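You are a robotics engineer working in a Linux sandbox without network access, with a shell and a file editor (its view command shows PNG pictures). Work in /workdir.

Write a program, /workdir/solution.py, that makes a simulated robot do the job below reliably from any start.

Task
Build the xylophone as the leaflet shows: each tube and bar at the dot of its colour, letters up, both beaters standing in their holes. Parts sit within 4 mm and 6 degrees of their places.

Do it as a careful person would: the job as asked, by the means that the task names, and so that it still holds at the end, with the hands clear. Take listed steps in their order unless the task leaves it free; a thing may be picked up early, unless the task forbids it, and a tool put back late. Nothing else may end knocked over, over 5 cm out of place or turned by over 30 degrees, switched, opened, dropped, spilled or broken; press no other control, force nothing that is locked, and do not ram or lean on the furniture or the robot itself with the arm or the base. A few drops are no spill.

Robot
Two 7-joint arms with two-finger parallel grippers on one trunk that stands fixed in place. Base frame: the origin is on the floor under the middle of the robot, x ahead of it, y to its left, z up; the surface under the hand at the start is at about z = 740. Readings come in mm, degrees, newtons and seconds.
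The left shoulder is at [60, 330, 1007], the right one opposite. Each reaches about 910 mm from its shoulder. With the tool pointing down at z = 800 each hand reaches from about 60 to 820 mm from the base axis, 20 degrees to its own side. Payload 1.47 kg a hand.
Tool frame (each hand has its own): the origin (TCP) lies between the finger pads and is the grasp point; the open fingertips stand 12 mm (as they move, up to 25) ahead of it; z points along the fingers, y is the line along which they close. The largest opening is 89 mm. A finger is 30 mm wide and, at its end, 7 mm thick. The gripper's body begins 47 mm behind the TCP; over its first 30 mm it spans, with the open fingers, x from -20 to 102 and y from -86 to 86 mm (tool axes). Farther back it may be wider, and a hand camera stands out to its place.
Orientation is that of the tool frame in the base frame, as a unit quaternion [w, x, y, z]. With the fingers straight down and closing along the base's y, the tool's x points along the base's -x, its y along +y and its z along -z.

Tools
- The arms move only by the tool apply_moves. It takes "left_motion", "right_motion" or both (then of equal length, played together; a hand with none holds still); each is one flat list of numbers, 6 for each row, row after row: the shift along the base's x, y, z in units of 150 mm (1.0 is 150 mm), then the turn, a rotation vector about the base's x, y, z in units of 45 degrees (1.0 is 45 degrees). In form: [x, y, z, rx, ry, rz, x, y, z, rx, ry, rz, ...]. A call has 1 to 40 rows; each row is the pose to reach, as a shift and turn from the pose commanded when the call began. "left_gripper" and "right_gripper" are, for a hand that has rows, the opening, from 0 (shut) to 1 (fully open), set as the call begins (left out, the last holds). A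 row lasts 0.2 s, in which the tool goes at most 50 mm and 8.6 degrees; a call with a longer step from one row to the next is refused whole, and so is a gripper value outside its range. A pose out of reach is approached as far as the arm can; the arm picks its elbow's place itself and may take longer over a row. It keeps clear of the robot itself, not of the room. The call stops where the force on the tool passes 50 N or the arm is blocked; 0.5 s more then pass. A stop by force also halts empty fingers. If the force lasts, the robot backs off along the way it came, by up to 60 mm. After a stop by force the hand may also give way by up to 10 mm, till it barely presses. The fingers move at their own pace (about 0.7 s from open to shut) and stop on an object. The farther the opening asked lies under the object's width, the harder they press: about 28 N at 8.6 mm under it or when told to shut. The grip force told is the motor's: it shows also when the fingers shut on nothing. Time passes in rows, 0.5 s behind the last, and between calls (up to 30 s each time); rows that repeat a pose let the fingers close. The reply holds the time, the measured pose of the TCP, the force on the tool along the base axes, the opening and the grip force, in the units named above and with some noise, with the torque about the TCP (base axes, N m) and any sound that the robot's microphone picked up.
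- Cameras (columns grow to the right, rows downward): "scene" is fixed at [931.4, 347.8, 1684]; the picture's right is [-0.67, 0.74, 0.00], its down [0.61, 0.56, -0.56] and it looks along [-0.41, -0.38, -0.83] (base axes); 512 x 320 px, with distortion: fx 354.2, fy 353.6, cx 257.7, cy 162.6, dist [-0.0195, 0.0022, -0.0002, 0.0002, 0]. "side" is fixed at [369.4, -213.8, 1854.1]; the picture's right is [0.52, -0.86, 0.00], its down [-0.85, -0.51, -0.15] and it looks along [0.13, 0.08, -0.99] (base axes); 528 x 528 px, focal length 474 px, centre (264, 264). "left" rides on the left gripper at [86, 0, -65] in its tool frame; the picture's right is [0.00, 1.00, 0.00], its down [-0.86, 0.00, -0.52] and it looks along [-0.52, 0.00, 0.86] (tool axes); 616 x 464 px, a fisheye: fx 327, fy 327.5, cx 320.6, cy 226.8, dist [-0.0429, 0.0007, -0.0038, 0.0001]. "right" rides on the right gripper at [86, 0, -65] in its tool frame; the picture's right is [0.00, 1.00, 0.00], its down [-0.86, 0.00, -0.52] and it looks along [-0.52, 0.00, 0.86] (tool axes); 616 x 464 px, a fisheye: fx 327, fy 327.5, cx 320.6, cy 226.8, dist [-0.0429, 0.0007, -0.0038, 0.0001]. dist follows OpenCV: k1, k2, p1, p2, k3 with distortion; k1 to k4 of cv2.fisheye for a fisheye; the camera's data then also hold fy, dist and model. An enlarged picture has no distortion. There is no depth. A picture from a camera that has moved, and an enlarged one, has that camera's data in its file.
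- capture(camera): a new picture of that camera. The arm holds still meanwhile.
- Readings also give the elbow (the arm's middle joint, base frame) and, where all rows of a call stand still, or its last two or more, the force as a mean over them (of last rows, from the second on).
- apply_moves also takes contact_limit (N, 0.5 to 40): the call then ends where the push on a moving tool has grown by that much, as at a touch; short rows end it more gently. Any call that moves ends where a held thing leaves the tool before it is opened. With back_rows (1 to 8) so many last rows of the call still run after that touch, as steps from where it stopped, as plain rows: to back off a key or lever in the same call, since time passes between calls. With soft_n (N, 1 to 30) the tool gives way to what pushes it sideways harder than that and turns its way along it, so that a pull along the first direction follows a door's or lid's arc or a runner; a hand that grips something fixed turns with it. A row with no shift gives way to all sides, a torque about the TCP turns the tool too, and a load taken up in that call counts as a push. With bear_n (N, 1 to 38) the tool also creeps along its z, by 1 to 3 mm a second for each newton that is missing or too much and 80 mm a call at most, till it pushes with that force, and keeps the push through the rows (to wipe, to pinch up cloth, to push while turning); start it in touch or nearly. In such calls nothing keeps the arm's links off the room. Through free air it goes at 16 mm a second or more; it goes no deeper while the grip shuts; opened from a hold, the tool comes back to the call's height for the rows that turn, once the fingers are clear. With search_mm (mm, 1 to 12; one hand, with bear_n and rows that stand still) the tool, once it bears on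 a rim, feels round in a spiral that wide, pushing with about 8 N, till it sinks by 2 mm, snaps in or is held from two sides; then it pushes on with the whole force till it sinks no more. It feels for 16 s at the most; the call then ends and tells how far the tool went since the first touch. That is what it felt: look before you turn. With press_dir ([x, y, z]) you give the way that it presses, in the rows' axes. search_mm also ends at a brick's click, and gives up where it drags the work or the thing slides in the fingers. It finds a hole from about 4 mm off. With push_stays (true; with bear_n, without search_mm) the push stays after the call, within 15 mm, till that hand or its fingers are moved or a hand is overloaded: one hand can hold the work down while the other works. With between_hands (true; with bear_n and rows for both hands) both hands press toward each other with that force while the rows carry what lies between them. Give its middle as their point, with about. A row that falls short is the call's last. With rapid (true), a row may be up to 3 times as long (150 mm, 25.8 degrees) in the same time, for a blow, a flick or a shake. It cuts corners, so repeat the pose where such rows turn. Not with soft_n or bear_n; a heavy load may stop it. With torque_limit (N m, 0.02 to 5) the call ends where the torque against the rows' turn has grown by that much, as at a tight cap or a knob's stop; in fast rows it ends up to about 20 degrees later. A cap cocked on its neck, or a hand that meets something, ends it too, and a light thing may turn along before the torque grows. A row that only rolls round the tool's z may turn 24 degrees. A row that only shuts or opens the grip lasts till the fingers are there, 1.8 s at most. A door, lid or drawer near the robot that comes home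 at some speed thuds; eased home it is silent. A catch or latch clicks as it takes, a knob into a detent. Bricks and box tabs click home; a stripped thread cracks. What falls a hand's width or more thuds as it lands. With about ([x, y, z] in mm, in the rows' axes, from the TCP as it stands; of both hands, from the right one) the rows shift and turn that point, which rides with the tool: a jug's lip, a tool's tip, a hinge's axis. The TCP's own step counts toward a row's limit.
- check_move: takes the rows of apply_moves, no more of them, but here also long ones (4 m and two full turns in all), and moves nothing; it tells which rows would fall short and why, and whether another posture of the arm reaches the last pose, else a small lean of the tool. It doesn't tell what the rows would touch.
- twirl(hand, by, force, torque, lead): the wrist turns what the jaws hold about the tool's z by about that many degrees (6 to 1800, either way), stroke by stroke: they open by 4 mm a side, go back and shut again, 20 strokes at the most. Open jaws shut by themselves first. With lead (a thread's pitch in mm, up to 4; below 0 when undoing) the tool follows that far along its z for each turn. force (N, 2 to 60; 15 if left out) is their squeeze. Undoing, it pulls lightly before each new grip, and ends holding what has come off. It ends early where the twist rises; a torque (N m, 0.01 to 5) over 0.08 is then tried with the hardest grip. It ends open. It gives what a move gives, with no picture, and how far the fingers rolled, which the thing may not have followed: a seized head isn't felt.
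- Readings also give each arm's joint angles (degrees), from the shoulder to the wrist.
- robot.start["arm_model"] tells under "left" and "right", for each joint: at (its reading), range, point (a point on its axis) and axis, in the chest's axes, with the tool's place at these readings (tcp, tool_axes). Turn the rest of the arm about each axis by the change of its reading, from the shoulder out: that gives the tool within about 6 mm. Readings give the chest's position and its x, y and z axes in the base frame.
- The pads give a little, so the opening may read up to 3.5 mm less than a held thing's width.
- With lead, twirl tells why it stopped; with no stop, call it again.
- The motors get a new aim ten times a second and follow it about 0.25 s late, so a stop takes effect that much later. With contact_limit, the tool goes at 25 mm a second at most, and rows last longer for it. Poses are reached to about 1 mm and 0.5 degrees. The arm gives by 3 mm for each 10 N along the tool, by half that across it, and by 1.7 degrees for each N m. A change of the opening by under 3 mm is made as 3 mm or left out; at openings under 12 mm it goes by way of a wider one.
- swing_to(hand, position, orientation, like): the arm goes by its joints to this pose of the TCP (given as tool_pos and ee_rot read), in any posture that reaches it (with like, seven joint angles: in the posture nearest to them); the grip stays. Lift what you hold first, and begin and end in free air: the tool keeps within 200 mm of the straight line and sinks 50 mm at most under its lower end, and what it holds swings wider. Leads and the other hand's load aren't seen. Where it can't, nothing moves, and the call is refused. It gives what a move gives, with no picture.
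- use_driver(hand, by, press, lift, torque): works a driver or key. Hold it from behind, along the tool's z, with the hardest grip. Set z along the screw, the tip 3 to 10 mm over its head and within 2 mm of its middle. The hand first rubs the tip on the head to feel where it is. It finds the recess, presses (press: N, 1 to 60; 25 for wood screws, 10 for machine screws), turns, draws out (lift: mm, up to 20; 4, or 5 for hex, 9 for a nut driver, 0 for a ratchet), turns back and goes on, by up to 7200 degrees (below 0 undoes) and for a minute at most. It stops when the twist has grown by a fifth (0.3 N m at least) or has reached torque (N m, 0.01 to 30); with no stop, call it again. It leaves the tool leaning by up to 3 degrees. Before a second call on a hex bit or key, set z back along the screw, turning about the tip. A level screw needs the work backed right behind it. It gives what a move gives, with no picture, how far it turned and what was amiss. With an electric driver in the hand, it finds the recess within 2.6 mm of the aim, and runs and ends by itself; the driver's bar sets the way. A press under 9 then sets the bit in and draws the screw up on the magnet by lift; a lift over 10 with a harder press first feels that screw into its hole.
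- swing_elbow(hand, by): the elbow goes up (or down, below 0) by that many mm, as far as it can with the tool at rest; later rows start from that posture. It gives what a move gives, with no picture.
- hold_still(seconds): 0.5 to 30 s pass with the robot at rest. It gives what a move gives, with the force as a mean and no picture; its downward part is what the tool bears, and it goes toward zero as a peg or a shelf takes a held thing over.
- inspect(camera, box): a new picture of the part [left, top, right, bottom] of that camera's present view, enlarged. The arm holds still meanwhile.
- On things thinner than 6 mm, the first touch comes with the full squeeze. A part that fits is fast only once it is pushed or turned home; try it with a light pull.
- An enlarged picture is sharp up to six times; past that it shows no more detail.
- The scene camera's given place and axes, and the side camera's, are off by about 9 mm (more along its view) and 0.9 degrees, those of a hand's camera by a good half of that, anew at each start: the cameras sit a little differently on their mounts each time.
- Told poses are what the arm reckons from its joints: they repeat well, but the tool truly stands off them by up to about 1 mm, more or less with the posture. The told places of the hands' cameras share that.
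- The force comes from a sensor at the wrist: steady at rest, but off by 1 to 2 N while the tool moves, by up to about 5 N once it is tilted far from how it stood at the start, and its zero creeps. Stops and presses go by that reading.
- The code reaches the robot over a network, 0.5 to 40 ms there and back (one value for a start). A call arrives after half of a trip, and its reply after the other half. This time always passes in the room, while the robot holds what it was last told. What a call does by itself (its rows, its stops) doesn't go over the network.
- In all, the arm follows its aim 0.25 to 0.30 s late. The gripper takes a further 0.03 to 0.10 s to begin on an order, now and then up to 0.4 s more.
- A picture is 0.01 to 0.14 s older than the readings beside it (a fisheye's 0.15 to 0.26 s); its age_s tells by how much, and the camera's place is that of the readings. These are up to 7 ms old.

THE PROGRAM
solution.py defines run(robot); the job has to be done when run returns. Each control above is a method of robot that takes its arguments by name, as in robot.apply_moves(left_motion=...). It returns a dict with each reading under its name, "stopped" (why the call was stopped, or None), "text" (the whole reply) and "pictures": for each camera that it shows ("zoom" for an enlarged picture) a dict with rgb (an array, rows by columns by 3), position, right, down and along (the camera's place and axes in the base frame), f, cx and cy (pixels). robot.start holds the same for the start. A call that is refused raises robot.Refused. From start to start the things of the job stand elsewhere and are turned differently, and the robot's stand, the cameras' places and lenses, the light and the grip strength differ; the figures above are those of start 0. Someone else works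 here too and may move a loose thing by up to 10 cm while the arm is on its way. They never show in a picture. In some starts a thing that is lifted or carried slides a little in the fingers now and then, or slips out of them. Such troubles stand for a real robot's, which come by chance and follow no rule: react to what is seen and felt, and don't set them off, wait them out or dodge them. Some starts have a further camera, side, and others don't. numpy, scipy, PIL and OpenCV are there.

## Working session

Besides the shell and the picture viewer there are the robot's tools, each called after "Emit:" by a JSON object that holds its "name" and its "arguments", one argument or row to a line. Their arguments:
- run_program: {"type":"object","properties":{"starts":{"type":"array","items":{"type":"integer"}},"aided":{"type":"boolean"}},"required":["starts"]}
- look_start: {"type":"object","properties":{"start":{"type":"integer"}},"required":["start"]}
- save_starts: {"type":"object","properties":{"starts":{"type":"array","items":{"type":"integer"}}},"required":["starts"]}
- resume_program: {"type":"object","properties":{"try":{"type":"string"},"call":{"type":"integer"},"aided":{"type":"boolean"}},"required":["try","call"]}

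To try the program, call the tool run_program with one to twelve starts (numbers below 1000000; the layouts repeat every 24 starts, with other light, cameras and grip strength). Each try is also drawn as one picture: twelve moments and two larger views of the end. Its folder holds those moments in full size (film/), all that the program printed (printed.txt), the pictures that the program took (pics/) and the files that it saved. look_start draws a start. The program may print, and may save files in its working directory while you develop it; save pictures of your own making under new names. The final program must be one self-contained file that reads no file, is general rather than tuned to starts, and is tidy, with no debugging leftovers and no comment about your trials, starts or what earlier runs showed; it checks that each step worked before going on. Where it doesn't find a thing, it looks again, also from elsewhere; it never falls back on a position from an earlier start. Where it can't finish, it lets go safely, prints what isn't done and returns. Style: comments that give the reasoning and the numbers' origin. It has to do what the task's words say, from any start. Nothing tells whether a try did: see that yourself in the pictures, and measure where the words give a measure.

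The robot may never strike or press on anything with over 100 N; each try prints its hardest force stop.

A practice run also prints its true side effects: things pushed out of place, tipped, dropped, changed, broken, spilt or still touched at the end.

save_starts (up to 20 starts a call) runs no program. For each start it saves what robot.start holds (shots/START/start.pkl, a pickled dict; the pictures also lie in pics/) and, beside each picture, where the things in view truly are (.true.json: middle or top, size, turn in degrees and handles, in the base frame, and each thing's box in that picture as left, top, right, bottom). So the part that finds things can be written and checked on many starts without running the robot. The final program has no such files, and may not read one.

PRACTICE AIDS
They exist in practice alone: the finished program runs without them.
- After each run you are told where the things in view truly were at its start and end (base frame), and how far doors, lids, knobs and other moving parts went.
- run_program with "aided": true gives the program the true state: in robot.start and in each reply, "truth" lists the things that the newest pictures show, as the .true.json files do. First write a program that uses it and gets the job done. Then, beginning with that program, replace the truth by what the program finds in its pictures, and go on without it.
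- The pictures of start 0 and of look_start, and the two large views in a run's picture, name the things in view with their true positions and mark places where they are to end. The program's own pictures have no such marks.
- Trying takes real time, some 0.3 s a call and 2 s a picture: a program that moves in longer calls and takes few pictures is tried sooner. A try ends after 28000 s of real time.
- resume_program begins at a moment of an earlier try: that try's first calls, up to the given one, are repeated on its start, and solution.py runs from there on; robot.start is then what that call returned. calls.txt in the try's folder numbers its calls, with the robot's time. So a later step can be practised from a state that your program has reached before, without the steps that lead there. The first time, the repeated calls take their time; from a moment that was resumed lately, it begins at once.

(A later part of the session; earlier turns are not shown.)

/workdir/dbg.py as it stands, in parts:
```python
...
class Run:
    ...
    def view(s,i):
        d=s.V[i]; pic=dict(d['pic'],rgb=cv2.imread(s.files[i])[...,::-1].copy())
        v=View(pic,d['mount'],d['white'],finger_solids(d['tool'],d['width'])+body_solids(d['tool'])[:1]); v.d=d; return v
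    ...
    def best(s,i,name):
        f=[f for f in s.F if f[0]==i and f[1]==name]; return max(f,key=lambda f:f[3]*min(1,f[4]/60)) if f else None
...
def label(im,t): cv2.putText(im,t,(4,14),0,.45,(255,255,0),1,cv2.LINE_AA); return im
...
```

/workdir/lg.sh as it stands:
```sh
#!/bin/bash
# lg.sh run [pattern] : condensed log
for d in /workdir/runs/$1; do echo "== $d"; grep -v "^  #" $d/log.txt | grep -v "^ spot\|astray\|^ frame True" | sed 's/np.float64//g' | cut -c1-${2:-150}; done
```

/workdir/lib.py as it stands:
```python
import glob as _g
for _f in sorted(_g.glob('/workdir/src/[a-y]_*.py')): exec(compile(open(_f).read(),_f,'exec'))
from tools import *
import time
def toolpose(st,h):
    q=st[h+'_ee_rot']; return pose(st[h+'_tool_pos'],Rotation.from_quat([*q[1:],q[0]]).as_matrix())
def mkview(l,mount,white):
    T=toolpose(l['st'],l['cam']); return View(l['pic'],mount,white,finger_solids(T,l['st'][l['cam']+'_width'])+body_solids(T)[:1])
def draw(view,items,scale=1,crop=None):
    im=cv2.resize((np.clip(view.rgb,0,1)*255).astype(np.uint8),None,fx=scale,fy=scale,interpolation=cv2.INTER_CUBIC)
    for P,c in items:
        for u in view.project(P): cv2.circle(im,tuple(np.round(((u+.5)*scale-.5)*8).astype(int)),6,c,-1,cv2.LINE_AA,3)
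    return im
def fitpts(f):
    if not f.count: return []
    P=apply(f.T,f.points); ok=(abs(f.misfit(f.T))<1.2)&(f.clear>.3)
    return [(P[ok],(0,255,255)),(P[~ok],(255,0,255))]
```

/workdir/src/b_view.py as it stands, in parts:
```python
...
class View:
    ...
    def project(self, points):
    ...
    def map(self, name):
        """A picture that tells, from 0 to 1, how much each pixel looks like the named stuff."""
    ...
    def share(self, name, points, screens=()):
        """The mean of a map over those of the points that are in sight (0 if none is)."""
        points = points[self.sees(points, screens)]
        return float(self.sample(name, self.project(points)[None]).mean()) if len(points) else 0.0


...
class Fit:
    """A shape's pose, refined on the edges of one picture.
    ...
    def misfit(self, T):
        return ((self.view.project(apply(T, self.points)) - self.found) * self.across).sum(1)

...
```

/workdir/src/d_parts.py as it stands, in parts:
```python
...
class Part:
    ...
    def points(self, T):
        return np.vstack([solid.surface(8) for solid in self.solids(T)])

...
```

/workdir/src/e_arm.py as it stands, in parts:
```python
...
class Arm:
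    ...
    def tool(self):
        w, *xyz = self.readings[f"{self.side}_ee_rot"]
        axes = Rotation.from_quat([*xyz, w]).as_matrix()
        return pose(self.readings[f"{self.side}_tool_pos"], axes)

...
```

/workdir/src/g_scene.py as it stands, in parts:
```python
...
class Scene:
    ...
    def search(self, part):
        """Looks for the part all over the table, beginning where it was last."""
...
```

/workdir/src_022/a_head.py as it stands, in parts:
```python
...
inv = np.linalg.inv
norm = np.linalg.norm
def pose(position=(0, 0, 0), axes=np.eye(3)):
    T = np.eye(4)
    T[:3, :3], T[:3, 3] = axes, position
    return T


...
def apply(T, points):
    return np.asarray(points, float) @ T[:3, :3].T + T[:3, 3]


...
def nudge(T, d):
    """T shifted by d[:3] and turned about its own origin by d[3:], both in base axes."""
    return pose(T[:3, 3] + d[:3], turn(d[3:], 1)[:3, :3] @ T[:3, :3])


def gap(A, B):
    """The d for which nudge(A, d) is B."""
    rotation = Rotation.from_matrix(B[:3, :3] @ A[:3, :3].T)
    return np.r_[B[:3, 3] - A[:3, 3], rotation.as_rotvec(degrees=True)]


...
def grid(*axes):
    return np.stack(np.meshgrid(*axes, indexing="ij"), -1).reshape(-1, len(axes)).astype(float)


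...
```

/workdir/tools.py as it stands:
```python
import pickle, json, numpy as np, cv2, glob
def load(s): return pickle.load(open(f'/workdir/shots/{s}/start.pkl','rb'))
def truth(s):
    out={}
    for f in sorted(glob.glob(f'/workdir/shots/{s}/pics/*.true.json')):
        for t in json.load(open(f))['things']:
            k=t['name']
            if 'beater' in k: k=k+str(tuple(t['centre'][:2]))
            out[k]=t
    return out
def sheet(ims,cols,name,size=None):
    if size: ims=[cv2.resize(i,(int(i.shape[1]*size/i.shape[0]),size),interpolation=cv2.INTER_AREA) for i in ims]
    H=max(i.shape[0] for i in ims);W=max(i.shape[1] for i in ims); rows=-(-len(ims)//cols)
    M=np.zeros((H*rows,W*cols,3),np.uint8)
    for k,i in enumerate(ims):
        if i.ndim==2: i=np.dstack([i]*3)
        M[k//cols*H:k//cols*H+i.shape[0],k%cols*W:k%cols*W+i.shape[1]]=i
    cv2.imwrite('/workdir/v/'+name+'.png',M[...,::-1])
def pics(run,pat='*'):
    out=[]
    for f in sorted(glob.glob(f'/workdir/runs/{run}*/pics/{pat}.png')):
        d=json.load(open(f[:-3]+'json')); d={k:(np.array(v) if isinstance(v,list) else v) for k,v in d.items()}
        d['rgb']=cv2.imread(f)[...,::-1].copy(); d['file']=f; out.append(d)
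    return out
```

```bash
cd /workdir; cat dev_tail.py; cat x1.py x3.py
```

```text
# ======================================================== development tracing
import pickle, time as _time, traceback, builtins
_L=[]; _V=[]; _F=[]; _J=[None]
def _n(*a):
    _L.append(' '.join(str(x) for x in a))
def _r(v,k=1): return '['+' '.join('%g'%(x+0) for x in np.round(np.asarray(v,float),k))+']'
def _wrap(cls,name,after=None,before=None):
    f=getattr(cls,name)
    def g(self,*a,**k):
        if before: before(self,*a,**k)
        r=f(self,*a,**k)
        if after: after(self,r,*a,**k)
        return r
    setattr(cls,name,g)
_calls=[0]; CAP=[1100,1000]
def _call(s,r,name,**k):
    _calls[0]+=1; R=s.readings
    if _calls[0]>CAP[0] or _time.process_time()>CAP[1]: raise RuntimeError('development cap')
    _n(f"  #{_calls[0]} {s.side[0]} {name[:5]} n{len(k.get(s.side+'_motion',[]))//6}",{a:(round(b,2) if isinstance(b,float) else b) for a,b in k.items() if 'motion' not in a and a not in('position','orientation','like','hand')} or '',R[s.side+'_tool_pos'],'F',R[s.side+'_wrist_force'],'w',s.width,'q',[int(x) for x in R[s.side+'_joint angles']],'t',R['time_s'],r or '')
    if 'short' in R['text'] or 'thud' in R['text']: _n('   TEXT',[l for l in R['text'].split('\n') if 'short' in l or 'thud' in l])
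_wrap(Arm,'call',_call)
class _Tap:
    def __init__(s,robot): s._r=robot; s.start=robot.start; s.Refused=robot.Refused; s.truth=None
    def __getattr__(s,k): return getattr(s._r,k)
    def capture(s,**k):
        r=s._r.capture(**k); _calls[0]+=1; s.truth=r.get('truth'); s.pic={a:b for a,b in r['pictures'][k['camera']].items() if a!='rgb'}; return r
    def inspect(s,**k):
        r=s._r.inspect(**k); _calls[0]+=1; s.pic={a:b for a,b in r['pictures']['zoom'].items() if a!='rgb'}; return r
def _look(s,v,*a):
    v.id=len(_V); _V.append(dict(side=s.side,pic=s.robot.pic,mount=s.mount,white=s.white,tool=s.tool,width=s.width,truth=s.robot.truth,call=_calls[0],frame=_J[0].frame.T,even=_J[0].even.astype(np.uint8),block=[(b.T,b.half) for b in _J[0].board.block],board=[(b.T,b.half) for b in _J[0].board.slab],parts=[(p.T,p.seated) for p in _J[0].parts],grip=getattr(_J[0],'grip',None) and tuple(_J[0].grip)))
    _n(f"  #{_calls[0]} VIEW {v.id}")
_wrap(Arm,'look',_look); _wrap(Arm,'enlarge',_look)
def _fit(s,r,view,shape,guess,*a,**k):
    _F.append((view.id,getattr(shape,'name',type(shape).__name__.lower()) if not isinstance(shape,Shape) else shape.edges.__name__.split('_')[0],s.T,s.support,s.count))
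_wrap(Fit,'__init__',_fit)
def _tr(part,T):
    t=_V[-1]['truth']
    if not t or T is None: return ''
    name=part.name.replace('tube','resonator') if 'beater' not in part.name else 'xylophone beater'
    c=apply(T,part.middle if 'beater' not in part.name else (0,0,-80.5)); q=[x for x in t if x['name']==name]
    if not q: return 'truth?'
    q=min(q,key=lambda x:norm(c-x['centre'])); return f"err{_r(c-q['centre'],0)} tilt{angle(T[:3,2],Z):.0f}/{q['tilt']}"
_wrap(Scene,'calibrate_camera',lambda s,r,arm:_n('CAL',arm.side,_r(arm.mount,2),'frame',_r(s.frame.T[:3,3]),round(heading(s.frame.T[:3,0]),1)))
_wrap(Scene,'spot',lambda s,r,v,part,c,rad,rests,*a,**k:_n(' SPOT' if len(rests)>6 else ' spot','v%d'%v.id,part.name,round(r[0],2),r[1] is not None and _r(r[1][:3,3],0),_tr(part,r[1])))
_wrap(Scene,'look_closely',lambda s,r,v,part:_n(' close','v%d'%v.id,round(r,2),part.T is not None and _r(part.T[:3,3],0),_tr(part,part.T)))
_old=[None,None]
_wrap(Scene,'follow_frame',lambda s,r,*a:_n(' frame',r,round(_F[-1][3],2),_F[-1][4],_r(gap(_old[0],s.frame.T),2)),lambda s,*a:_old.__setitem__(0,s.frame.T))
def _gd(T): return f"az{azimuth(T):.0f} tilt{np.degrees(np.arctan2(T[2,0],-T[2,2])):.0f} lean{np.degrees(np.arcsin(T[2,1])):.0f}"
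_wrap(Job,'pick',None,lambda s,part,r:_n(' PICK',round(r.cost,1),r.arm.side[0],_gd(r.tool),'open',round(r.opening),'STAGE' if r.stands else 'direct'))
_wrap(Job,'drag',None,lambda s,part,r:_n(' DRAG',round(r.cost,1),r.arm.side[0],_gd(r.tool),_r(r.drag,0)))
def _bs(v,part): 
    f=[f for f in _F if f[0]==v.id and f[1] in (part.name,'ball')]; return f"{f[0][3]:.2f}/{f[0][4]}"+(f" best{max(x[3] for x in f):.2f}" if len(f)>1 else '') if f else '-'
_wrap(Job,'measure_grip',lambda s,r,v,part:_n(' grip','v%d'%v.id,_bs(v,part),_r(gap(_old[0],s.grip.T)),_tr(part,s.arm.tool@s.grip.T)),lambda s,*a:_old.__setitem__(0,s.grip.T))
_wrap(Job,'steer',lambda s,r,*a,**k:k.get('step')==1.5 and _n(' peck','MISS' if r else 'in',_gd(s.arm.tool)))
_wrap(Job,'measure_tip',lambda s,r,v,part:_n(' tip','v%d'%(len(_V)-1),_r(gap(_old[0],s.grip.T)),'sup %.2f'%max(f[3] for f in _F if f[0]==len(_V)-1 and f[1]=='tip'),'socket %.2f'%_F[-1][3],_r(gap(_old[1],s.frame.T)[:2]),_tr(part,s.arm.tool@s.grip.T)),lambda s,*a:_old.__setitem__(slice(0,2),[s.grip.T,s.frame.T]))
_wrap(Job,'let_go',lambda s,r,part:_n(' let go',_r(part.T[:3,3],0),'tilt',round(angle(part.T[:3,2],Z))))
_wrap(Scene,'check',lambda s,r,v,part:_n(' CHECK' if part.seated else ' CHECK-NO','v%d'%v.id,part.name,round(_F[-1][3],2),_r(gap(s.frame.T@part.place,_F[-1][2])),_tr(part,_F[-1][2])))
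_wrap(Job,'install',None,lambda s,part:part.seated or _n('INSTALL',part.name,'call',_calls[0],'cpu',round(_time.process_time())))
_wrap(Job,'__init__',lambda s,r,*a:_J.__setitem__(0,s))
_wrap(Setback,'__init__',lambda s,r,*a:_n('SETBACK #%d'%_calls[0],*a))
def inject(chance,seed,most=2):
    """development only: lets the part fall somewhere on the way"""
    rng=np.random.default_rng(seed); go=Scene.go; carry=Scene.carry; state={'on':False}; count={}
    def carry2(s,goal,load=(),*a):
        key=sum(p.seated for p in s.parts)
        state['on']=bool(load) and norm(gap(s.arm.tool,goal)[:3])>90 and count.get(key,0)<most and rng.random()<(chance if key<12 else 2*chance)
        count[key]=count.get(key,0)+state['on']
        carry(s,goal,load,*a)
    def go2(s,*w,**k):
        if not state['on']: return go(s,*w,**k)
        state['on']=False; i=int(rng.integers(1,max(2,len(w)*0.6))); go(s,*w[:i],**k); s.arm.move(*w[i:i+3],opening=s.arm.width+10,**k); s.arm.set_fingers(0)
        _n('INJECT at',_r(s.arm.tool[:3,3],0)); raise Setback('injected drop')
    Scene.carry=carry2; Scene.go=go2
_run=run
def run(robot):
    try: DEV(_Tap(robot)) if 'DEV' in globals() else _run(_Tap(robot))
    except Exception: _n(traceback.format_exc()); print(traceback.format_exc()[-700:])
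    _n('END call',_calls[0],'cpu',round(_time.process_time()))
    open('log.txt','w').write('\n'.join(_L)+'\n'); pickle.dump((_V,_F),open('log.pkl','wb'))
_wrap(Scene,'note_board',lambda s,r:_n('BOARD',s.board.block and (_r(s.board.block[0].T[:2,3]),round(heading(s.board.block[0].T[:3,0]),1),round(_F[-1][3],2),_F[-1][4])))
def DEV(robot):
    inject(0.25, int(abs(robot.start['left_tool_pos'][0])*10), 1)
    _run(robot)
def DEV(robot):
    """drops bars and beaters early in the carry, as real slips do; tubes are left out"""
    rng=np.random.default_rng(int(abs(robot.start['left_tool_pos'][0])*10)+1); go=Scene.go; carry=Scene.carry; state={'on':False}; done=set(); cur=[None]
    install=Job.install
    def ins(s,part):
        cur[0]=part; install(s,part)
    Job.install=ins
    def carry2(s,goal,load=(),*a):
        p=cur[0]; state['on']=bool(load) and p.name not in done and rng.random()<(0.8 if p in s.beaters else 0.3)
        if load: done.add(p.name)
        carry(s,goal,load,*a)
    def go2(s,*w,**k):
        if not state['on']: return go(s,*w,**k)
        state['on']=False; i=int(rng.integers(1,9)); go(s,*w[:i],**k); s.arm.move(*w[i:i+3],opening=s.arm.width+10,**k); s.arm.set_fingers(0)
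        _n('INJECT at',_r(s.arm.tool[:3,3],0)); raise Setback('injected drop')
    Scene.carry=carry2; Scene.go=go2
    CAP[:]=[1000,600]
    _run(robot)
```

```bash
cd /workdir; ./lg.sh 024_start107 150 | sed -n 104,162p; ./lg.sh 024_start116 150 | sed -n '/INSTALL beater 2/,$p' | head -60
```

```text
INSTALL purple bar call 329 cpu 105
 close v70 0.93 [747 -225 767] 
 PICK 11.3 r az90 tilt30 lean15 open 51 direct
 grip v71 0.87/100 best0.87 [1.2 -0.4 1.4 0 0.1 -0.2] 
 grip v72 0.96/100 best0.96 [-0.7 -0.1 -0.3 -0.4 0.9 -0.3] 
SETBACK #341 it can't be put there as it is held
 grip v73 0.95/100 best0.95 [-0.1 -0.1 0.1 0.1 0 0] 
 let go [636 -156 767] tilt 0
 close v75 1.0 [634 -153 763] 
 close v76 0.99 [634 -153 762] 
 close v77 0.93 [637 -155 763] 
 PICK 12.0 r az91 tilt25 lean15 open 51 direct
 grip v78 0.89/100 best0.89 [1.8 -0.1 0.2 0.2 0 -0.3] 
SETBACK #372 it can't be put there as it is held
 grip v79 0.99/100 best0.99 [0.3 -0.4 0 0.1 0.3 -0.2] 
 let go [620 276 764] tilt 0
 close v81 0.98 [618 272 761] 
 close v82 1.0 [618 273 761] 
 PICK 3.7 l az32 tilt35 lean-8 open 48 direct
 grip v83 0.94/89 best0.94 [-1.1 0.6 2.6 0.6 -0.7 0.5] 
 grip v84 0.94/89 best0.94 [0 -0.4 -0.1 0 0 0] 
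 peck MISS az-75 tilt32 lean1
 grip v85 0.94/89 best0.94 [0.1 0 0.3 0 0 0.1] 
 grip v86 0.94/89 best0.94 [-0.2 0.3 -0.2 0 0 -0.1] 
 peck MISS az-76 tilt32 lean1
 grip v87 0.91/90 best0.91 [-0.5 -0.3 1.5 0.1 -1.4 -0.2] 
 grip v88 0.96/90 best0.96 [-0.3 0.1 -0.5 0 0 0] 
 peck MISS az-76 tilt33 lean1
 grip v89 0.98/90 best0.98 [0.3 -0.1 0.1 0 0.9 0] 
 grip v90 0.97/90 best0.97 [-0.3 0.5 0.1 0 0 0] 
 peck MISS az-76 tilt32 lean1
 grip v91 0.92/90 best0.92 [-0.1 -0.3 -0.1 0 -0.1 0] 
 grip v92 0.94/90 best0.94 [0.1 -0.1 -0.2 0 0 0] 
 peck MISS az-75 tilt32 lean1
 grip v93 0.93/90 best0.93 [0.6 0.1 0.6 0 0 0] 
 grip v94 0.98/90 best0.98 [-0.4 0 0.1 0 0.1 0] 
 peck MISS az-76 tilt32 lean1
 grip v95 0.96/90 best0.96 [0.3 -0.1 -0.2 0 0 0] 
 grip v96 0.96/90 best0.98 [0 0 0.1 0 0.1 -0.1] 
 peck MISS az-75 tilt32 lean1
 grip v97 0.93/90 best0.94 [0.1 0.1 -0.2 0 0 0] 
 grip v98 0.97/90 best0.98 [0.3 -0.1 0.1 0 0 0] 
 peck MISS az-75 tilt32 lean1
SETBACK #459 it doesn't go in
 grip v99 0.98/91 best0.98 [-0.4 0.4 -0.4 -0.1 0.1 0.1] 
 let go [532 224 756] tilt 0
 close v101 0.97 [532 224 759] 
 PICK 3.1 l az-89 tilt29 lean10 open 48 direct
SETBACK #476 the fingers shut to 0 mm, not 32
 close v103 1.0 [517 223 755] 
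 close v104 0.98 [516 222 758] 
 PICK 3.0 l az-87 tilt28 lean-1 open 48 direct
 grip v105 0.92/89 best0.96 [-2.6 0.5 3.4 0.1 0.1 -0.1] 
 grip v106 0.92/89 best0.93 [-0.2 -0.2 -0.1 0.1 0 -0.1] 
 peck in az-75 tilt31 lean0
 let go [746 71 872] tilt 0
 CHECK v107 purple bar 0.98 [0.9 -0.5 -2 0.4 0.3 0.1] 
INSTALL beater 1 call 503 cpu 147
 close v108 0.98 [771 347 918] 
INSTALL beater 2 call 329 cpu 145
 close v71 0.69 [758 224 918] 
 close v72 1.0 [759 225 914] 
 PICK 0.1 l az-15 tilt15 lean-0 open 40 direct
 grip v73 1.00/24 best1.00 [0 0.1 -3.3 0 0 0] 
 tip v74 [0 0 0 -1.5 0 -0.4] sup 0.51 socket 1.00 [-0.8 -0.2] 
 grip v75 1.00/25 best1.00 [0.3 0 -0.1 0 0 0] 
 tip v76 [0 0 0 0 -0.8 0] sup 0.84 socket 0.98 [-0.4 -0.4] 
 peck MISS az-23 tilt16 lean-2
 grip v77 1.00/26 best1.00 [0.1 -0.1 0 0 0 0] 
 tip v78 [0 0 0 0.7 6.8 0.2] sup 0.68 socket 1.00 [-0.4 -0.3] 
 grip v79 1.00/26 best1.00 [-0.1 0.4 -0.3 0 0 0] 
 tip v80 [0 0 0 0 0 0] sup 0.43 socket 1.00 [-0.3 -0.4] 
 peck MISS az-23 tilt9 lean-1
 grip v81 1.00/24 best1.00 [0.2 -0.3 0.2 0 0 0] 
 tip v82 [0 0 0 1.1 7.3 0.1] sup 0.69 socket 1.00 [-0.9 -0.2] 
 grip v83 1.00/26 best1.00 [-0.2 -0.4 0.2 0 0 0] 
 tip v84 [0 0 0 0 0 0] sup 0.30 socket 1.00 [-0.4 -0.4] 
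 peck in az-23 tilt2 lean0
   TEXT ['heard: thud']
 let go [636 16 1005] tilt 0
 CHECK-NO v85 beater 2 0.29 [-2.1 -0.9 -0.1 0 0 0] 
SETBACK #376 it isn't seen in its place
 close v87 0.0 False 
 close v88 0.0 False 
 SPOT v89 beater 2 0.94 [781 -43 752] 
 close v90 0.95 [781 -45 752] 
 close v91 0.78 [780 -45 752] 
 close v92 0.9 [781 -44 752] 
 close v93 0.98 [781 -44 752] 
 PICK 19.8 r az124 tilt-17 lean15 open 40 direct
 grip v94 1.00/26 best1.00 [-0.3 -0.6 1.1 0 0 0] 
 tip v95 [0 0 0 0.3 -0.2 0.8] sup 0.81 socket 1.00 [1.6 -0.4] 
 grip v96 1.00/27 best1.00 [0 0.4 0.4 0 0 0] 
 tip v97 [0 0 0 -0.1 -0.1 -0.2] sup 0.95 socket 1.00 [0.3 -0.3] 
 peck in az67 tilt70 lean1
 let go [637 17 963] tilt 0
 CHECK v98 beater 2 1.0 [2.5 6 -2 0 0 0] 
 CHECK v100 red bar 0.96 [0 0.1 0 0.2 -0.1 0] 
 CHECK v100 orange bar 0.96 [-0.6 0.4 -0.6 -0.4 0.5 0.3] 
 CHECK v100 yellow bar 0.94 [0.2 -0.1 0.4 0.5 -0.9 -0.3] 
 CHECK v101 green bar 0.94 [-0.1 1.5 0.8 -1.1 0.1 0.1] 
 CHECK v101 blue bar 0.93 [-1 -0.5 -2.2 -0.6 -0.8 -0.7] 
 CHECK v101 purple bar 0.92 [-0.4 -0.5 -1.3 -0.2 0.1 -0.1] 
 CHECK v102 beater 1 1.0 [3.3 -5.1 -2.5 0 0 0] 
 CHECK v102 beater 2 1.0 [3.4 3.9 -3.3 0 0 0] 
END call 455 cpu 209
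```

```bash
cd /workdir; grep -n "#39[0-9] \|#40[0-9] \|#41[0-9] " runs/024_start107/log.txt | cut -c1-210; sed -n '/INSTALL purple bar/,/INSTALL beater 1/p' runs/024_start107/log.txt | grep -B1 "peck" | grep "#" | cut -c1-200; cat dbg.py
```

```text
577:  #390 l apply n5  [617.8, 256.8, 840.7] F [0.0, -0.2, -0.5] w 47.6 q [19, 20, -5, 119, -57, 34, 90] t 748.1 
578:  #391 VIEW 82
581:  #392 l apply n15 {'contact_limit': 6, 'left_gripper': 0.54} [611.7, 266.7, 780.3] F [0.0, -0.5, -0.3] w 47.6 q [20, 27, -8, 120, -67, 27, 102] t 752.2 
582:  #393 l apply n3 {'left_gripper': 0.0} [611.7, 266.7, 780.5] F [-0.2, -0.2, -0.1] w 32.0 q [20, 26, -8, 120, -67, 27, 102] t 753.8 
583:  #394 l apply n5  [611.7, 266.8, 810.7] F [0.0, -0.2, -0.8] w 32.0 q [19, 22, -7, 121, -63, 29, 97] t 755.3 
584:  #395 l apply n22  [747.1, 78.5, 981.1] F [0.1, -0.2, -0.9] w 32.0 q [-7, 48, 38, 60, -1, 60, -59] t 760.4 
585:  #396 l apply n2  [747.5, 78.5, 981.0] F [0.1, -0.4, -0.8] w 32.0 q [-7, 48, 38, 60, -1, 60, -59] t 761.4 
586:  #397 VIEW 83
589:  #398 l apply n8  [747.9, 79.4, 926.8] F [0.0, -0.5, -0.5] w 32.0 q [-9, 51, 38, 64, 0, 55, -62] t 763.7 
590:  #399 VIEW 84
593:  #400 l apply n3  [747.6, 80.3, 924.4] F [-0.4, -0.1, -0.7] w 32.0 q [-9, 51, 38, 64, 0, 55, -62] t 765.0 
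594:  #401 l apply n3  [747.5, 79.6, 920.4] F [0.0, -0.1, -0.6] w 32.0 q [-9, 51, 37, 66, 0, 53, -62] t 766.1 
595:  #402 l apply n10 {'contact_limit': 5} [746.5, 79.5, 914.3] F [-2.2, -0.3, 0.2] w 32.0 q [-9, 51, 37, 66, 0, 53, -62] t 768.0 stopped in row 7 (left hand): the force on the tool changed by as much as was a
597:  #403 l apply n3  [748.0, 80.1, 937.3] F [-0.3, -0.3, -0.6] w 32.0 q [-9, 51, 38, 64, 0, 55, -62] t 769.2 
598:  #404 l apply n7  [747.8, 79.5, 984.1] F [-0.2, -0.3, -0.4] w 32.0 q [-7, 50, 37, 57, 0, 63, -59] t 771.1 
599:  #405 VIEW 85
602:  #406 l apply n8  [748.0, 80.0, 926.4] F [-0.3, -0.5, -0.4] w 32.0 q [-9, 51, 37, 65, 0, 54, -62] t 773.4 
603:  #407 VIEW 86
606:  #408 l apply n3  [748.4, 78.1, 924.6] F [-0.4, -0.5, -0.7] w 32.0 q [-8, 51, 37, 64, 0, 54, -61] t 774.7 
607:  #409 l apply n3  [748.4, 78.0, 920.7] F [-0.4, -0.5, -0.7] w 32.0 q [-8, 52, 37, 64, 0, 54, -62] t 775.8 
608:  #410 l apply n10 {'contact_limit': 5} [748.9, 77.9, 917.4] F [-0.1, -0.1, 0.4] w 32.0 q [-8, 52, 37, 64, 0, 54, -62] t 777.6 stopped in row 6 (left hand): the force on the tool changed by as much as was a
610:  #411 l apply n3  [747.7, 77.9, 936.6] F [-0.1, -0.3, -0.5] w 32.0 q [-8, 50, 37, 64, 0, 55, -61] t 778.8 
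611:  #412 l apply n7  [748.0, 80.2, 984.2] F [-0.1, -0.3, -0.6] w 32.0 q [-7, 50, 37, 57, 0, 63, -60] t 780.8 
612:  #413 VIEW 87
615:  #414 l apply n8  [747.7, 80.8, 927.9] F [-0.1, -0.3, -0.6] w 32.0 q [-9, 51, 38, 66, 1, 54, -63] t 783.0 
616:  #415 VIEW 88
619:  #416 l apply n3  [747.8, 80.5, 925.8] F [-0.4, -0.3, -0.5] w 32.0 q [-9, 51, 38, 66, 1, 53, -63] t 784.3 
620:  #417 l apply n3  [748.6, 80.9, 921.5] F [0.1, -0.2, -0.7] w 32.0 q [-9, 51, 37, 66, 0, 52, -63] t 785.5 
621:  #418 l apply n10 {'contact_limit': 5} [749.3, 80.8, 918.8] F [-0.4, -0.3, 0.7] w 32.0 q [-9, 52, 37, 65, 0, 53, -63] t 787.3 stopped in row 7 (left hand): the force on the tool changed by as much as was a
623:  #419 l apply n3  [747.3, 80.4, 937.9] F [0.2, 0.0, -0.8] w 32.0 q [-9, 50, 38, 65, 1, 54, -63] t 788.5 
  #402 l apply n10 {'contact_limit': 5} [746.5, 79.5, 914.3] F [-2.2, -0.3, 0.2] w 32.0 q [-9, 51, 37, 66, 0, 53, -62] t 768.0 stopped in row 7 (left hand): the force on the tool changed by as much as
  #410 l apply n10 {'contact_limit': 5} [748.9, 77.9, 917.4] F [-0.1, -0.1, 0.4] w 32.0 q [-8, 52, 37, 64, 0, 54, -62] t 777.6 stopped in row 6 (left hand): the force on the tool changed by as much as
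  #418 l apply n10 {'contact_limit': 5} [749.3, 80.8, 918.8] F [-0.4, -0.3, 0.7] w 32.0 q [-9, 52, 37, 65, 0, 53, -63] t 787.3 stopped in row 7 (left hand): the force on the tool changed by as much as
  #426 l apply n11 {'contact_limit': 5} [746.3, 81.1, 916.2] F [-2.6, -0.9, -0.1] w 32.0 q [-9, 51, 37, 66, 0, 53, -63] t 797.2 stopped in row 7 (left hand): the force on the tool changed by as much a
  #434 l apply n10 {'contact_limit': 5} [747.9, 82.7, 918.6] F [-0.2, -0.4, 0.5] w 32.0 q [-9, 51, 36, 66, 1, 53, -63] t 806.9 stopped in row 7 (left hand): the force on the tool changed by as much as
  #442 l apply n10 {'contact_limit': 5} [746.5, 79.2, 916.1] F [-1.7, 2.2, 0.6] w 32.0 q [-8, 51, 36, 66, 1, 53, -63] t 816.8 stopped in row 8 (left hand): the force on the tool changed by as much as 
  #450 l apply n11 {'contact_limit': 5} [747.7, 76.0, 918.8] F [-0.6, -0.4, 0.4] w 32.0 q [-8, 51, 35, 65, 1, 53, -63] t 826.7 stopped in row 8 (left hand): the force on the tool changed by as much as
  #458 l apply n10 {'contact_limit': 5} [745.8, 83.9, 918.8] F [-0.2, -0.3, 0.4] w 32.0 q [-8, 50, 35, 67, 2, 53, -64] t 836.4 stopped in row 7 (left hand): the force on the tool changed by as much as
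  #498 l apply n11 {'contact_limit': 5} [745.1, 77.5, 910.3] F [-0.3, -0.3, -0.5] w 32.0 q [0, 47, 23, 67, 12, 52, -68] t 912.0 
from lib import *
import sys,os,re
PARTS=[*[Tube(i) for i in range(6)],*[Bar(i) for i in range(6)],Beater(0,Board()),Beater(1,Board())]; BY={p.name:p for p in PARTS}; BY['frame']=Frame()
class Run:
    def __init__(s,name):
        s.dir=sorted(glob.glob(f'/workdir/runs/{name}*'))[0]; s.V,s.F=pickle.load(open(s.dir+'/log.pkl','rb'))
        s.files=sorted((f for f in glob.glob(s.dir+'/pics/*.png') if not os.path.basename(f).startswith('000')),key=lambda f:int(os.path.basename(f).split('_')[0]))
        s.files=s.files[len(s.files)-len(s.V):]
    def view(s,i):
        d=s.V[i]; pic=dict(d['pic'],rgb=cv2.imread(s.files[i])[...,::-1].copy())
        v=View(pic,d['mount'],d['white'],finger_solids(d['tool'],d['width'])+body_solids(d['tool'])[:1]); v.d=d; return v
    def screens(s,i,name):
        d=s.V[i]; out=[] if name=='frame' or d['frame'] is None else Frame().solids(d['frame'])
        for p,(T,_) in zip(PARTS,d['parts']):
            if T is not None and p.name!=name: out+=p.solids(T)
        return out
    def job(s,i):
        import types
        st=int(s.dir.split('start')[-1].split('_')[0]); J=Job(types.SimpleNamespace(start=pickle.load(open(f'/workdir/shots/{st%24}/start.pkl','rb'))))
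        d=s.V[i]; J.frame.T=d['frame']
        for p,(T,x) in zip(J.parts,d['parts']): p.T,p.seated=T,x
        for a in (J.left,J.right):
            T=d['tool'] if a.side==d['side'] else a.home; x,y,z,w=Rotation.from_matrix(T[:3,:3]).as_quat()
            a.readings.update({a.side+'_tool_pos':T[:3,3],a.side+'_ee_rot':[w,x,y,z],a.side+'_width':d['width']})
        J.arm=getattr(J,d['side']); J.grip=d['grip'] and Grip(*d['grip']); J.even[:]=d['even'] if d.get('even',np.zeros(1)).shape==J.even.shape else 30; J.board.slab=[Solid(T,-h,h) for T,h in d.get('board',[])]; J.board.block=[Solid(T,-h,h) for T,h in d.get('block',[])]
        ids=[int(x) for x in dict.fromkeys(re.findall(r' spot v(\d+)',open(s.dir+'/log.txt').read().split('INSTALL')[0]))]
        if i>max(ids):
            if not hasattr(s,'sv'):
                s.sv=[s.view(k) for k in ids]
            J.surveyed,J.stock=s.sv,s.screens(max(ids)+1,'')
        return J
    def best(s,i,name):
        f=[f for f in s.F if f[0]==i and f[1]==name]; return max(f,key=lambda f:f[3]*min(1,f[4]/60)) if f else None
def crop(v,fit,size=400,pad=1.25):
    uv=v.project(apply(fit.T,fit.points)); c=(uv.max(0)+uv.min(0))/2; r=max(20,(uv.max(0)-uv.min(0)).max()/2*pad); k=size/(2*r)
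    M=np.array([[k,0,size/2-k*c[0]],[0,k,size/2-k*c[1]]]); im=cv2.warpAffine((np.clip(v.rgb,0,1)*255).astype(np.uint8),M,(size,size),flags=cv2.INTER_CUBIC)
    for P,col in fitpts(fit):
        for u in v.project(P): cv2.circle(im,tuple(np.round((u@M[:,:2].T+M[:,2])*8).astype(int)),9,col,-1,cv2.LINE_AA,3)
    return im
def label(im,t): cv2.putText(im,t,(4,14),0,.45,(255,255,0),1,cv2.LINE_AA); return im
if __name__=='__main__':
    ims=[]; r=None
    for a in sys.argv[1:]:
        if ':' not in a: r=Run(a); continue
        i,name=a.split(':'); i=int(i); v=r.view(i); name=name.replace('_',' ')
        if not name: ims.append(label(draw(v,[]),a)); continue
        b=r.best(i,name)
        if b is None: print("no fit",a); continue
        f=Fit(v,BY[name],b[2],[.01]*6,1,r.screens(i,name)); ims.append(label(crop(v,f),f'{a} {f.support:.2f}'))
    sheet(ims,4 if max(i.shape[1] for i in ims)<500 else 3,'a')
```

```bash
cd /workdir; export OMP_NUM_THREADS=1; cat > t38.py <<'E'
from dbg import *
r=Run(sys.argv[1]); ims=[]
for i in map(int,sys.argv[2:]):
    v=r.view(i); im=(np.clip(v.rgb,0,1)*255).astype(np.uint8).copy()
    b=r.best(i,'tip')
    if b is not None:
        P=apply(b[2],[[0,0,-173],[0,0,-150],[0,0,-130]])
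        for u in v.project(P): cv2.circle(im,tuple(np.round(u).astype(int)),2,(255,0,0),-1)
    im=cv2.resize(im,(400,400)) if im.shape[0]==im.shape[1] else cv2.resize(im,(400,400))
    ims.append(label(im,f'{i} {b and round(b[3],2)}'))
sheet(ims,4,'a')
E
python3 t38.py 024_start116 74 76 78 80 82 84 85 83; sed -n '/INSTALL beater 2/,/SETBACK/p' runs/024_start116/log.txt | grep "contact_limit" | cut -c1-200
```

```text
  #339 l apply n16 {'contact_limit': 6, 'left_gripper': 0.44} [755.6, 225.5, 925.5] F [0.2, 0.1, -0.3] w 40.0 q [6, 37, 2, 75, 0, 52, -7] t 690.8 
  #351 l apply n11 {'contact_limit': 5} [633.9, 16.8, 1018.5] F [0.2, 0.2, 0.0] w 23.7 q [24, 23, 6, 82, -7, 58, 9] t 708.9 stopped in row 8 (left hand): the force on the tool changed by as much as wa
  #361 l apply n11 {'contact_limit': 5} [634.6, 16.8, 1018.0] F [0.1, 0.0, 0.3] w 23.7 q [24, 29, 7, 71, -5, 70, 8] t 721.5 stopped in row 8 (left hand): the force on the tool changed by as much as wa
  #371 l apply n11 {'contact_limit': 5} [634.8, 16.5, 1014.2] F [0.8, 0.2, 2.8] w 23.7 q [24, 39, 7, 54, -4, 84, 7] t 734.7 
  #372 l apply n16 {'contact_limit': 6} [635.2, 16.4, 1013.7] F [-0.3, 0.1, 0.1] w 23.7 q [24, 38, 7, 55, -4, 84, 7] t 736.0 stopped in row 4 (left hand): the force on the tool changed by as much as w
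```

View /workdir/v/a.png

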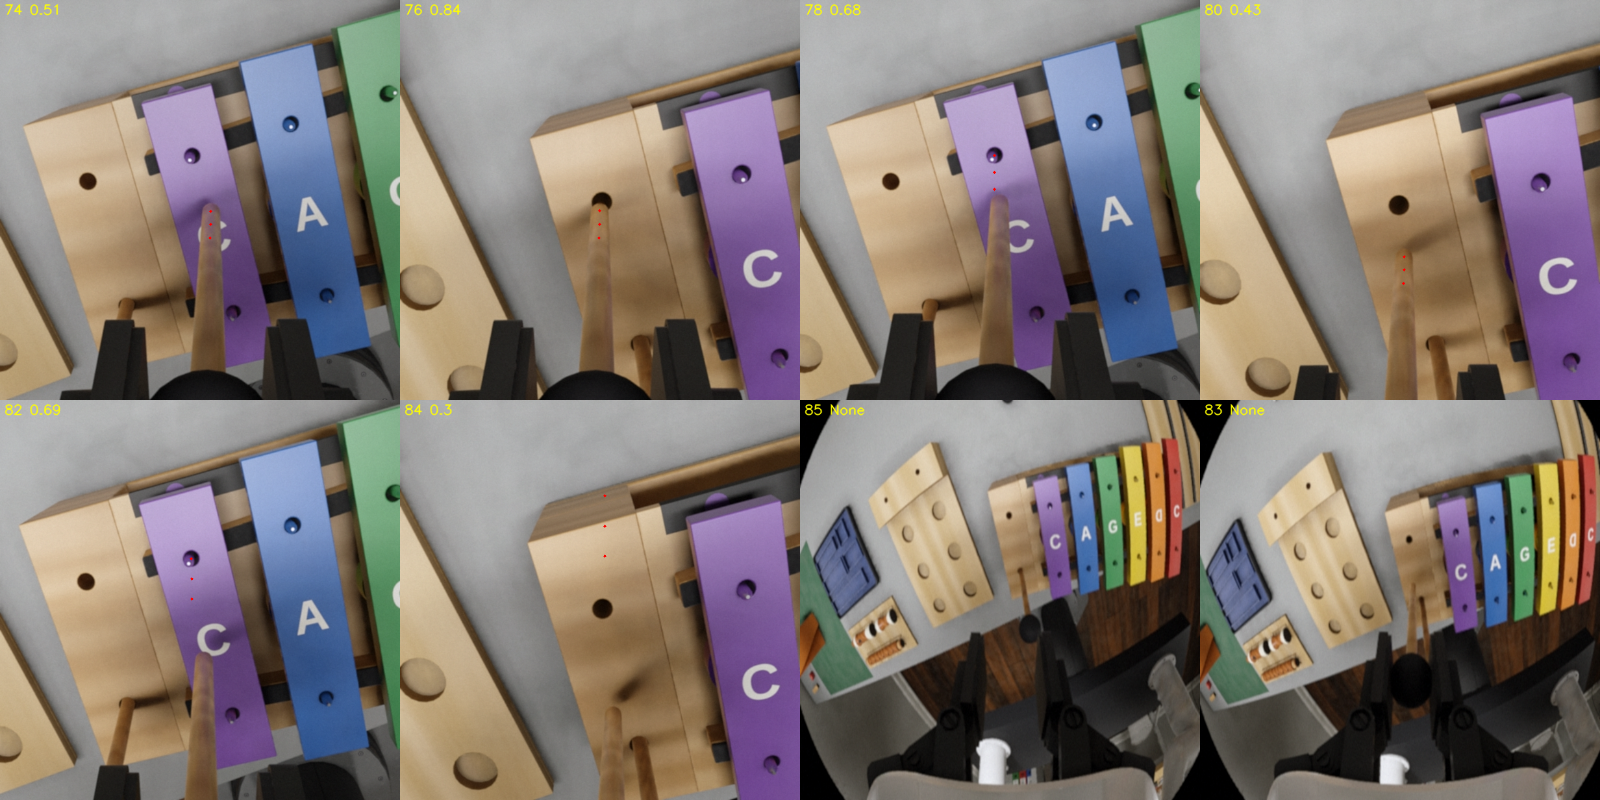

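```bash
cd /workdir; export OMP_NUM_THREADS=1; cat > t39.py <<'E'
import glob,re,collections,numpy as np
H=collections.defaultdict(list)
for f in sorted(glob.glob('runs/0[12][0-9]_*/log.txt')):
    if f[5:8]<'015': continue
    L=[l for l in open(f) if not l.startswith('  #') and not l.startswith('   TEXT')]
    for i,l in enumerate(L):
        if l.startswith(' peck in'):
            lg=next((x for x in L[i:i+4] if x.startswith(' let go')),None); ck=next((x for x in L[i:i+6] if x.startswith(' CHECK')),None)
            if not lg or not ck: continue
            z=float(re.search(r'\[\S+ \S+ (\S+)\]',lg).group(1)); kind=re.search('tube|bar|beater',ck).group(0)
            col=ck.split()[2]
            travel={'bar':22,'beater':47.5}.get(kind) or dict(red=86,orange=77,yellow=68,green=57,blue=51,purple=43)[col]-13.5
            depth=travel-(z-{'tube':851.5,'bar':872,'beater':963.5}[kind])
            H[kind].append((round(depth),'NO' in ck,f[5:-8]))
for k,v in H.items():
    c=collections.Counter((min(d,24)//2*2,no) for d,no,_ in v); print(k,len(v),sorted(c.items())); print([x for x in v if x[1]])
E
python3 t39.py
```

```text
bar 369 [((8, False), 3), ((10, False), 14), ((12, False), 85), ((12, True), 3), ((14, False), 107), ((14, True), 11), ((16, False), 18), ((18, False), 20), ((20, False), 66), ((20, True), 2), ((22, False), 40)]
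[(14, True, '016_start30'), (20, True, '016_start30'), (21, True, '016_start30'), (12, True, '021_start29'), (13, True, '021_start29'), (14, True, '021_start29'), (14, True, '021_start29'), (14, True, '021_start29'), (15, True, '021_start29'), (14, True, '021_start29'), (14, True, '021_start29'), (14, True, '021_start29'), (14, True, '021_start29'), (14, True, '021_start29'), (14, True, '021_start29'), (13, True, '021_start29')]
tube 396 [((10, False), 1), ((12, False), 1), ((14, False), 3), ((16, False), 7), ((18, False), 9), ((20, False), 8), ((22, False), 21), ((24, False), 343), ((24, True), 3)]
[(51, True, '016_start45'), (67, True, '019_start71'), (58, True, '019_start71')]
beater 121 [((-34, True), 1), ((4, True), 1), ((6, True), 1), ((24, False), 114), ((24, True), 4)]
[(-34, True, '016_start35'), (5, True, '018_start58'), (48, True, '018_start58'), (47, True, '018_start58'), (47, True, '018_start62'), (48, True, '019_start58'), (6, True, '024_start116')]
```

```bash
cd /workdir; export OMP_NUM_THREADS=1; cat lib.py | head -30; cat > t40.py <<'E'
# tip fits offline: profile of support over swing, for variants
from dbg import *
import pickle
out=[]
for d in sorted(glob.glob('/workdir/runs/0[12][0-9]_*')):
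    name=os.path.basename(d)
    if name[:3]<'018' or not os.path.exists(d+'/log.pkl'): continue
    L=open(d+'/log.txt').read().split('\n')
    ids=[(int(re.search(r'v(\d+)',l).group(1)),k) for k,l in enumerate(L) if l.startswith(' tip v')]
    if not ids: continue
    r=Run(name)
    for i,k in ids:
        nxt=next((l for l in L[k:] if l.startswith((' peck','SETBACK'))),'')
        ck=next((l for l in L[k:] if l.startswith((' CHECK','SETBACK',' peck MISS'))),'')
        good=nxt.startswith(' peck in') and ck.startswith(' CHECK v')
        # final grip before peck
        later=[j for j,kk in ids if kk>=k and not any(x.startswith((' peck','SETBACK')) for x in L[k:kk])]
        b=[f for f in r.F if f[0]==later[-1] and f[1]=='tip']
        v=r.view(i); dd=v.d
        fin=next((r.V[j]['grip'] for j in [later[-1]] ),None)
        out.append(dict(run=name,i=i,good=good,last=i==later[-1],log=L[k],view=v,tool=dd['tool'],grip=dd['grip'],lastfits=b,lasttool=r.V[later[-1]]['tool']))
        v.maps={k:x for k,x in v.maps.items()}; del v.d
print(len(out),sum(o['good'] for o in out),out[0]['view'].rgb.shape)
pickle.dump([(o['run'],o['i'],o['good'],o['last'],o['log']) for o in out],open('tips.pkl','wb'))
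import collections
print(collections.Counter((o['last'],round(float(re.search(r'sup (\S+)',o['log']).group(1)),1)) for o in out if o['good']).most_common())
for o in out:
    g=[float(x) for x in re.search(r'\[(.*?)\]',o['log']).group(1).split()]
    if norm(g[3:])>3: print(o['run'],o['good'],o['log'])
E
python3 t40.py
```

```text
import glob as _g
for _f in sorted(_g.glob('/workdir/src/[a-y]_*.py')): exec(compile(open(_f).read(),_f,'exec'))
from tools import *
import time
def toolpose(st,h):
    q=st[h+'_ee_rot']; return pose(st[h+'_tool_pos'],Rotation.from_quat([*q[1:],q[0]]).as_matrix())
def mkview(l,mount,white):
    T=toolpose(l['st'],l['cam']); return View(l['pic'],mount,white,finger_solids(T,l['st'][l['cam']+'_width'])+body_solids(T)[:1])
def draw(view,items,scale=1,crop=None):
    im=cv2.resize((np.clip(view.rgb,0,1)*255).astype(np.uint8),None,fx=scale,fy=scale,interpolation=cv2.INTER_CUBIC)
    for P,c in items:
        for u in view.project(P): cv2.circle(im,tuple(np.round(((u+.5)*scale-.5)*8).astype(int)),6,c,-1,cv2.LINE_AA,3)
    return im
def fitpts(f):
    if not f.count: return []
    P=apply(f.T,f.points); ok=(abs(f.misfit(f.T))<1.2)&(f.clear>.3)
    return [(P[ok],(0,255,255)),(P[~ok],(255,0,255))]
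237 172 (616, 616, 3)
[((True, 0.9), 44), ((True, 1.0), 27), ((False, 0.7), 24), ((False, 0.6), 23), ((False, 0.8), 15), ((True, 0.8), 11), ((False, 0.5), 9), ((False, 0.4), 5), ((False, 0.9), 5), ((False, 1.0), 5), ((True, 0.7), 3), ((True, 0.6), 1)]
018_start58 False  tip v98 [0 0 0 0 -4.3 0.1] sup 0.75 socket 0.00 [0 0] 
018_start62 True  tip v175 [0 0 0 -0.3 -6.2 -0.7] sup 0.91 socket 0.00 [0 0] 
018_start62 True  tip v197 [0 0 0 -0.9 -3.2 -1.8] sup 0.99 socket 0.00 [0 0] 
019_start58 False  tip v138 [0 0 0 0 3.4 0] sup 0.95 socket 0.00 [0 0] err[0 -3 1] tilt4/1
019_start58 False  tip v142 [0 0 0 -0.2 -22.7 -0.5] sup 0.58 socket 0.00 [0 0] err[-9 29 7] tilt23/2
021_start58 True  tip v107 [0 0 0 0 -6.5 -0.1] sup 1.00 socket 0.00 [0 0] err[-2 0 0] tilt6/7
024_start116 False  tip v78 [0 0 0 0.7 6.8 0.2] sup 0.68 socket 1.00 [-0.4 -0.3] 
024_start116 False  tip v82 [0 0 0 1.1 7.3 0.1] sup 0.69 socket 1.00 [-0.9 -0.2] 
024_start117 True  tip v82 [0 0 0 -1 6.6 -0.2] sup 0.65 socket 1.00 [-0.6 -0.5] 
024_start117 True  tip v84 [0 0 0 0 -5.7 0] sup 0.74 socket 0.80 [-0.2 -0.5] 
```

```bash
cd /workdir; export OMP_NUM_THREADS=1; cat > t41.py <<'E'
from dbg import *
import pickle
B=BY['beater 1']; res=[]
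tips=pickle.load(open('tips.pkl','rb')); runs={}
for name,i,good,last,log in tips:
    if not good and name!='024_start116': continue
    if name not in runs: runs={name:Run(name)}
    r=runs[name]; v=r.view(i); tool=v.d['tool']
    j=next(t[1] for t in tips if t[0]==name and t[1]>=i and t[3])
    if name=='024_start116' and not good: j=76
    f=max((f for f in r.F if f[0]==j and f[1]=='tip'),key=lambda f:f[3]); G=inv(r.V[j]['tool'])@f[2]
    ball=np.array(v.d['grip'][0])[:3,3]; G[:3,3]=ball
    rows=[]
    for s in np.arange(-24,24.1,1.5):
        g=nudge(pose(ball),np.r_[0,0,0,0,s,0])@pose(-ball)@G
        fit=Fit(v,B.tip,tool@g,[.01,.01,.01,1,2,1],3,axes=tool[:3,:3])
        if not fit.count: continue
        ok=fit.clear*(abs(fit.misfit(fit.T))<1.2); end=fit.points[:,2]<-172.9
        d=gap(G,inv(tool)@fit.T)[3:]
        inner=apply(fit.T,grid([0],[0],np.linspace(-171,-140,12)))
        rows.append((d[1],np.hypot(d[0],d[2]),fit.support,ok[end].mean() if end.any() else 0,ok[~end].mean() if (~end).any() else 0,(~end).sum(),v.share('wood',inner),v.share('purple',inner)))
    res.append((name,i,last,np.array(rows)))
pickle.dump(res,open('tipres.pkl','wb')); print(len(res))
E
time python3 t41.py; cat > t42.py <<'E'
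import pickle,numpy as np
res=pickle.load(open('tipres.pkl','rb'))
for nm,sc in dict(now=lambda R:R[:,2],half=lambda R:(R[:,3]+R[:,4])/2,prod=lambda R:R[:,3]*R[:,4],mn=lambda R:np.minimum(R[:,3],R[:,4]),nowf=lambda R:R[:,2]*np.clip((R[:,4]-.4)/.4,0,1)).items():
  for last in (False,True):
    M=[]
    for name,i,l,R in res:
        if l!=last: continue
        t=abs(R[:,0])<1.3; s=sc(R)
        M.append((s[t].max() if t.any() else 0,s[~t].max(),name,i))
    a=np.array([m[:2] for m in M]); print(nm,last,len(M),'true',np.percentile(a[:,0],[0,5,25,50]).round(2),'false',np.percentile(a[:,1],[50,75,95,100]).round(2),'false>true+.04:',[(m[2][4:],m[3],round(m[0],2),round(m[1],2)) for m in M if m[1]>m[0]+.04])
E
python3 t42.py
```

```text
178
now False 89 true [0.34 0.44 0.57 0.65] false [0.42 0.48 0.66 0.73] false>true+.04: [('start105', 67, np.float64(0.63), np.float64(0.71)), ('start105', 73, np.float64(0.56), np.float64(0.68)), ('start109', 70, np.float64(0.61), np.float64(0.73)), ('start116', 67, np.float64(0.58), np.float64(0.66)), ('start116', 78, np.float64(0.44), np.float64(0.68)), ('start117', 82, np.float64(0.42), np.float64(0.65)), ('start98', 67, np.float64(0.46), np.float64(0.51))]
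now True 89 true [0.33 0.74 0.87 0.93] false [0.38 0.42 0.5  0.67] false>true+.04: [('start116', 84, np.float64(0.33), np.float64(0.42))]
half False 89 true [0.45 0.5  0.65 0.73] false [0.48 0.51 0.57 0.66] false>true+.04: [('start44', 77, np.float64(0.45), np.float64(0.51)), ('start74', 67, np.float64(0.48), np.float64(0.53)), ('start98', 67, np.float64(0.52), np.float64(0.58))]
half True 89 true [0.44 0.71 0.84 0.91] false [0.44 0.48 0.53 0.56] false>true+.04: []
prod False 89 true [0.13 0.22 0.36 0.48] false [0.16 0.21 0.28 0.38] false>true+.04: [('start98', 67, np.float64(0.24), np.float64(0.3))]
prod True 89 true [0.11 0.48 0.69 0.83] false [0.12 0.15 0.21 0.26] false>true+.04: [('start116', 84, np.float64(0.11), np.float64(0.2))]
mn False 89 true [0.23 0.33 0.45 0.51] false [0.3  0.37 0.45 0.53] false>true+.04: [('start111', 67, np.float64(0.36), np.float64(0.41))]
mn True 89 true [0.15 0.52 0.74 0.86] false [0.25 0.33 0.4  0.44] false>true+.04: [('start116', 84, np.float64(0.15), np.float64(0.35))]
nowf False 89 true [0.15 0.22 0.5  0.64] false [0.29 0.37 0.45 0.53] false>true+.04: [('start44', 77, np.float64(0.15), np.float64(0.4)), ('start73', 72, np.float64(0.21), np.float64(0.38)), ('start74', 67, np.float64(0.16), np.float64(0.43)), ('start97', 73, np.float64(0.3), np.float64(0.36)), ('start99', 75, np.float64(0.16), np.float64(0.39)), ('start109', 76, np.float64(0.29), np.float64(0.34)), ('start116', 78, np.float64(0.35), np.float64(0.45)), ('start116', 82, np.float64(0.15), np.float64(0.37)), ('start98', 67, np.float64(0.31), np.float64(0.46))]
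nowf True 89 true [0.04 0.38 0.76 0.93] false [0.28 0.33 0.38 0.42] false>true+.04: [('start62', 126, np.float64(0.04), np.float64(0.28)), ('start78', 79, np.float64(0.17), np.float64(0.31))]
real	1m29.223s
user	1m28.333s
sys	0m0.452s
```

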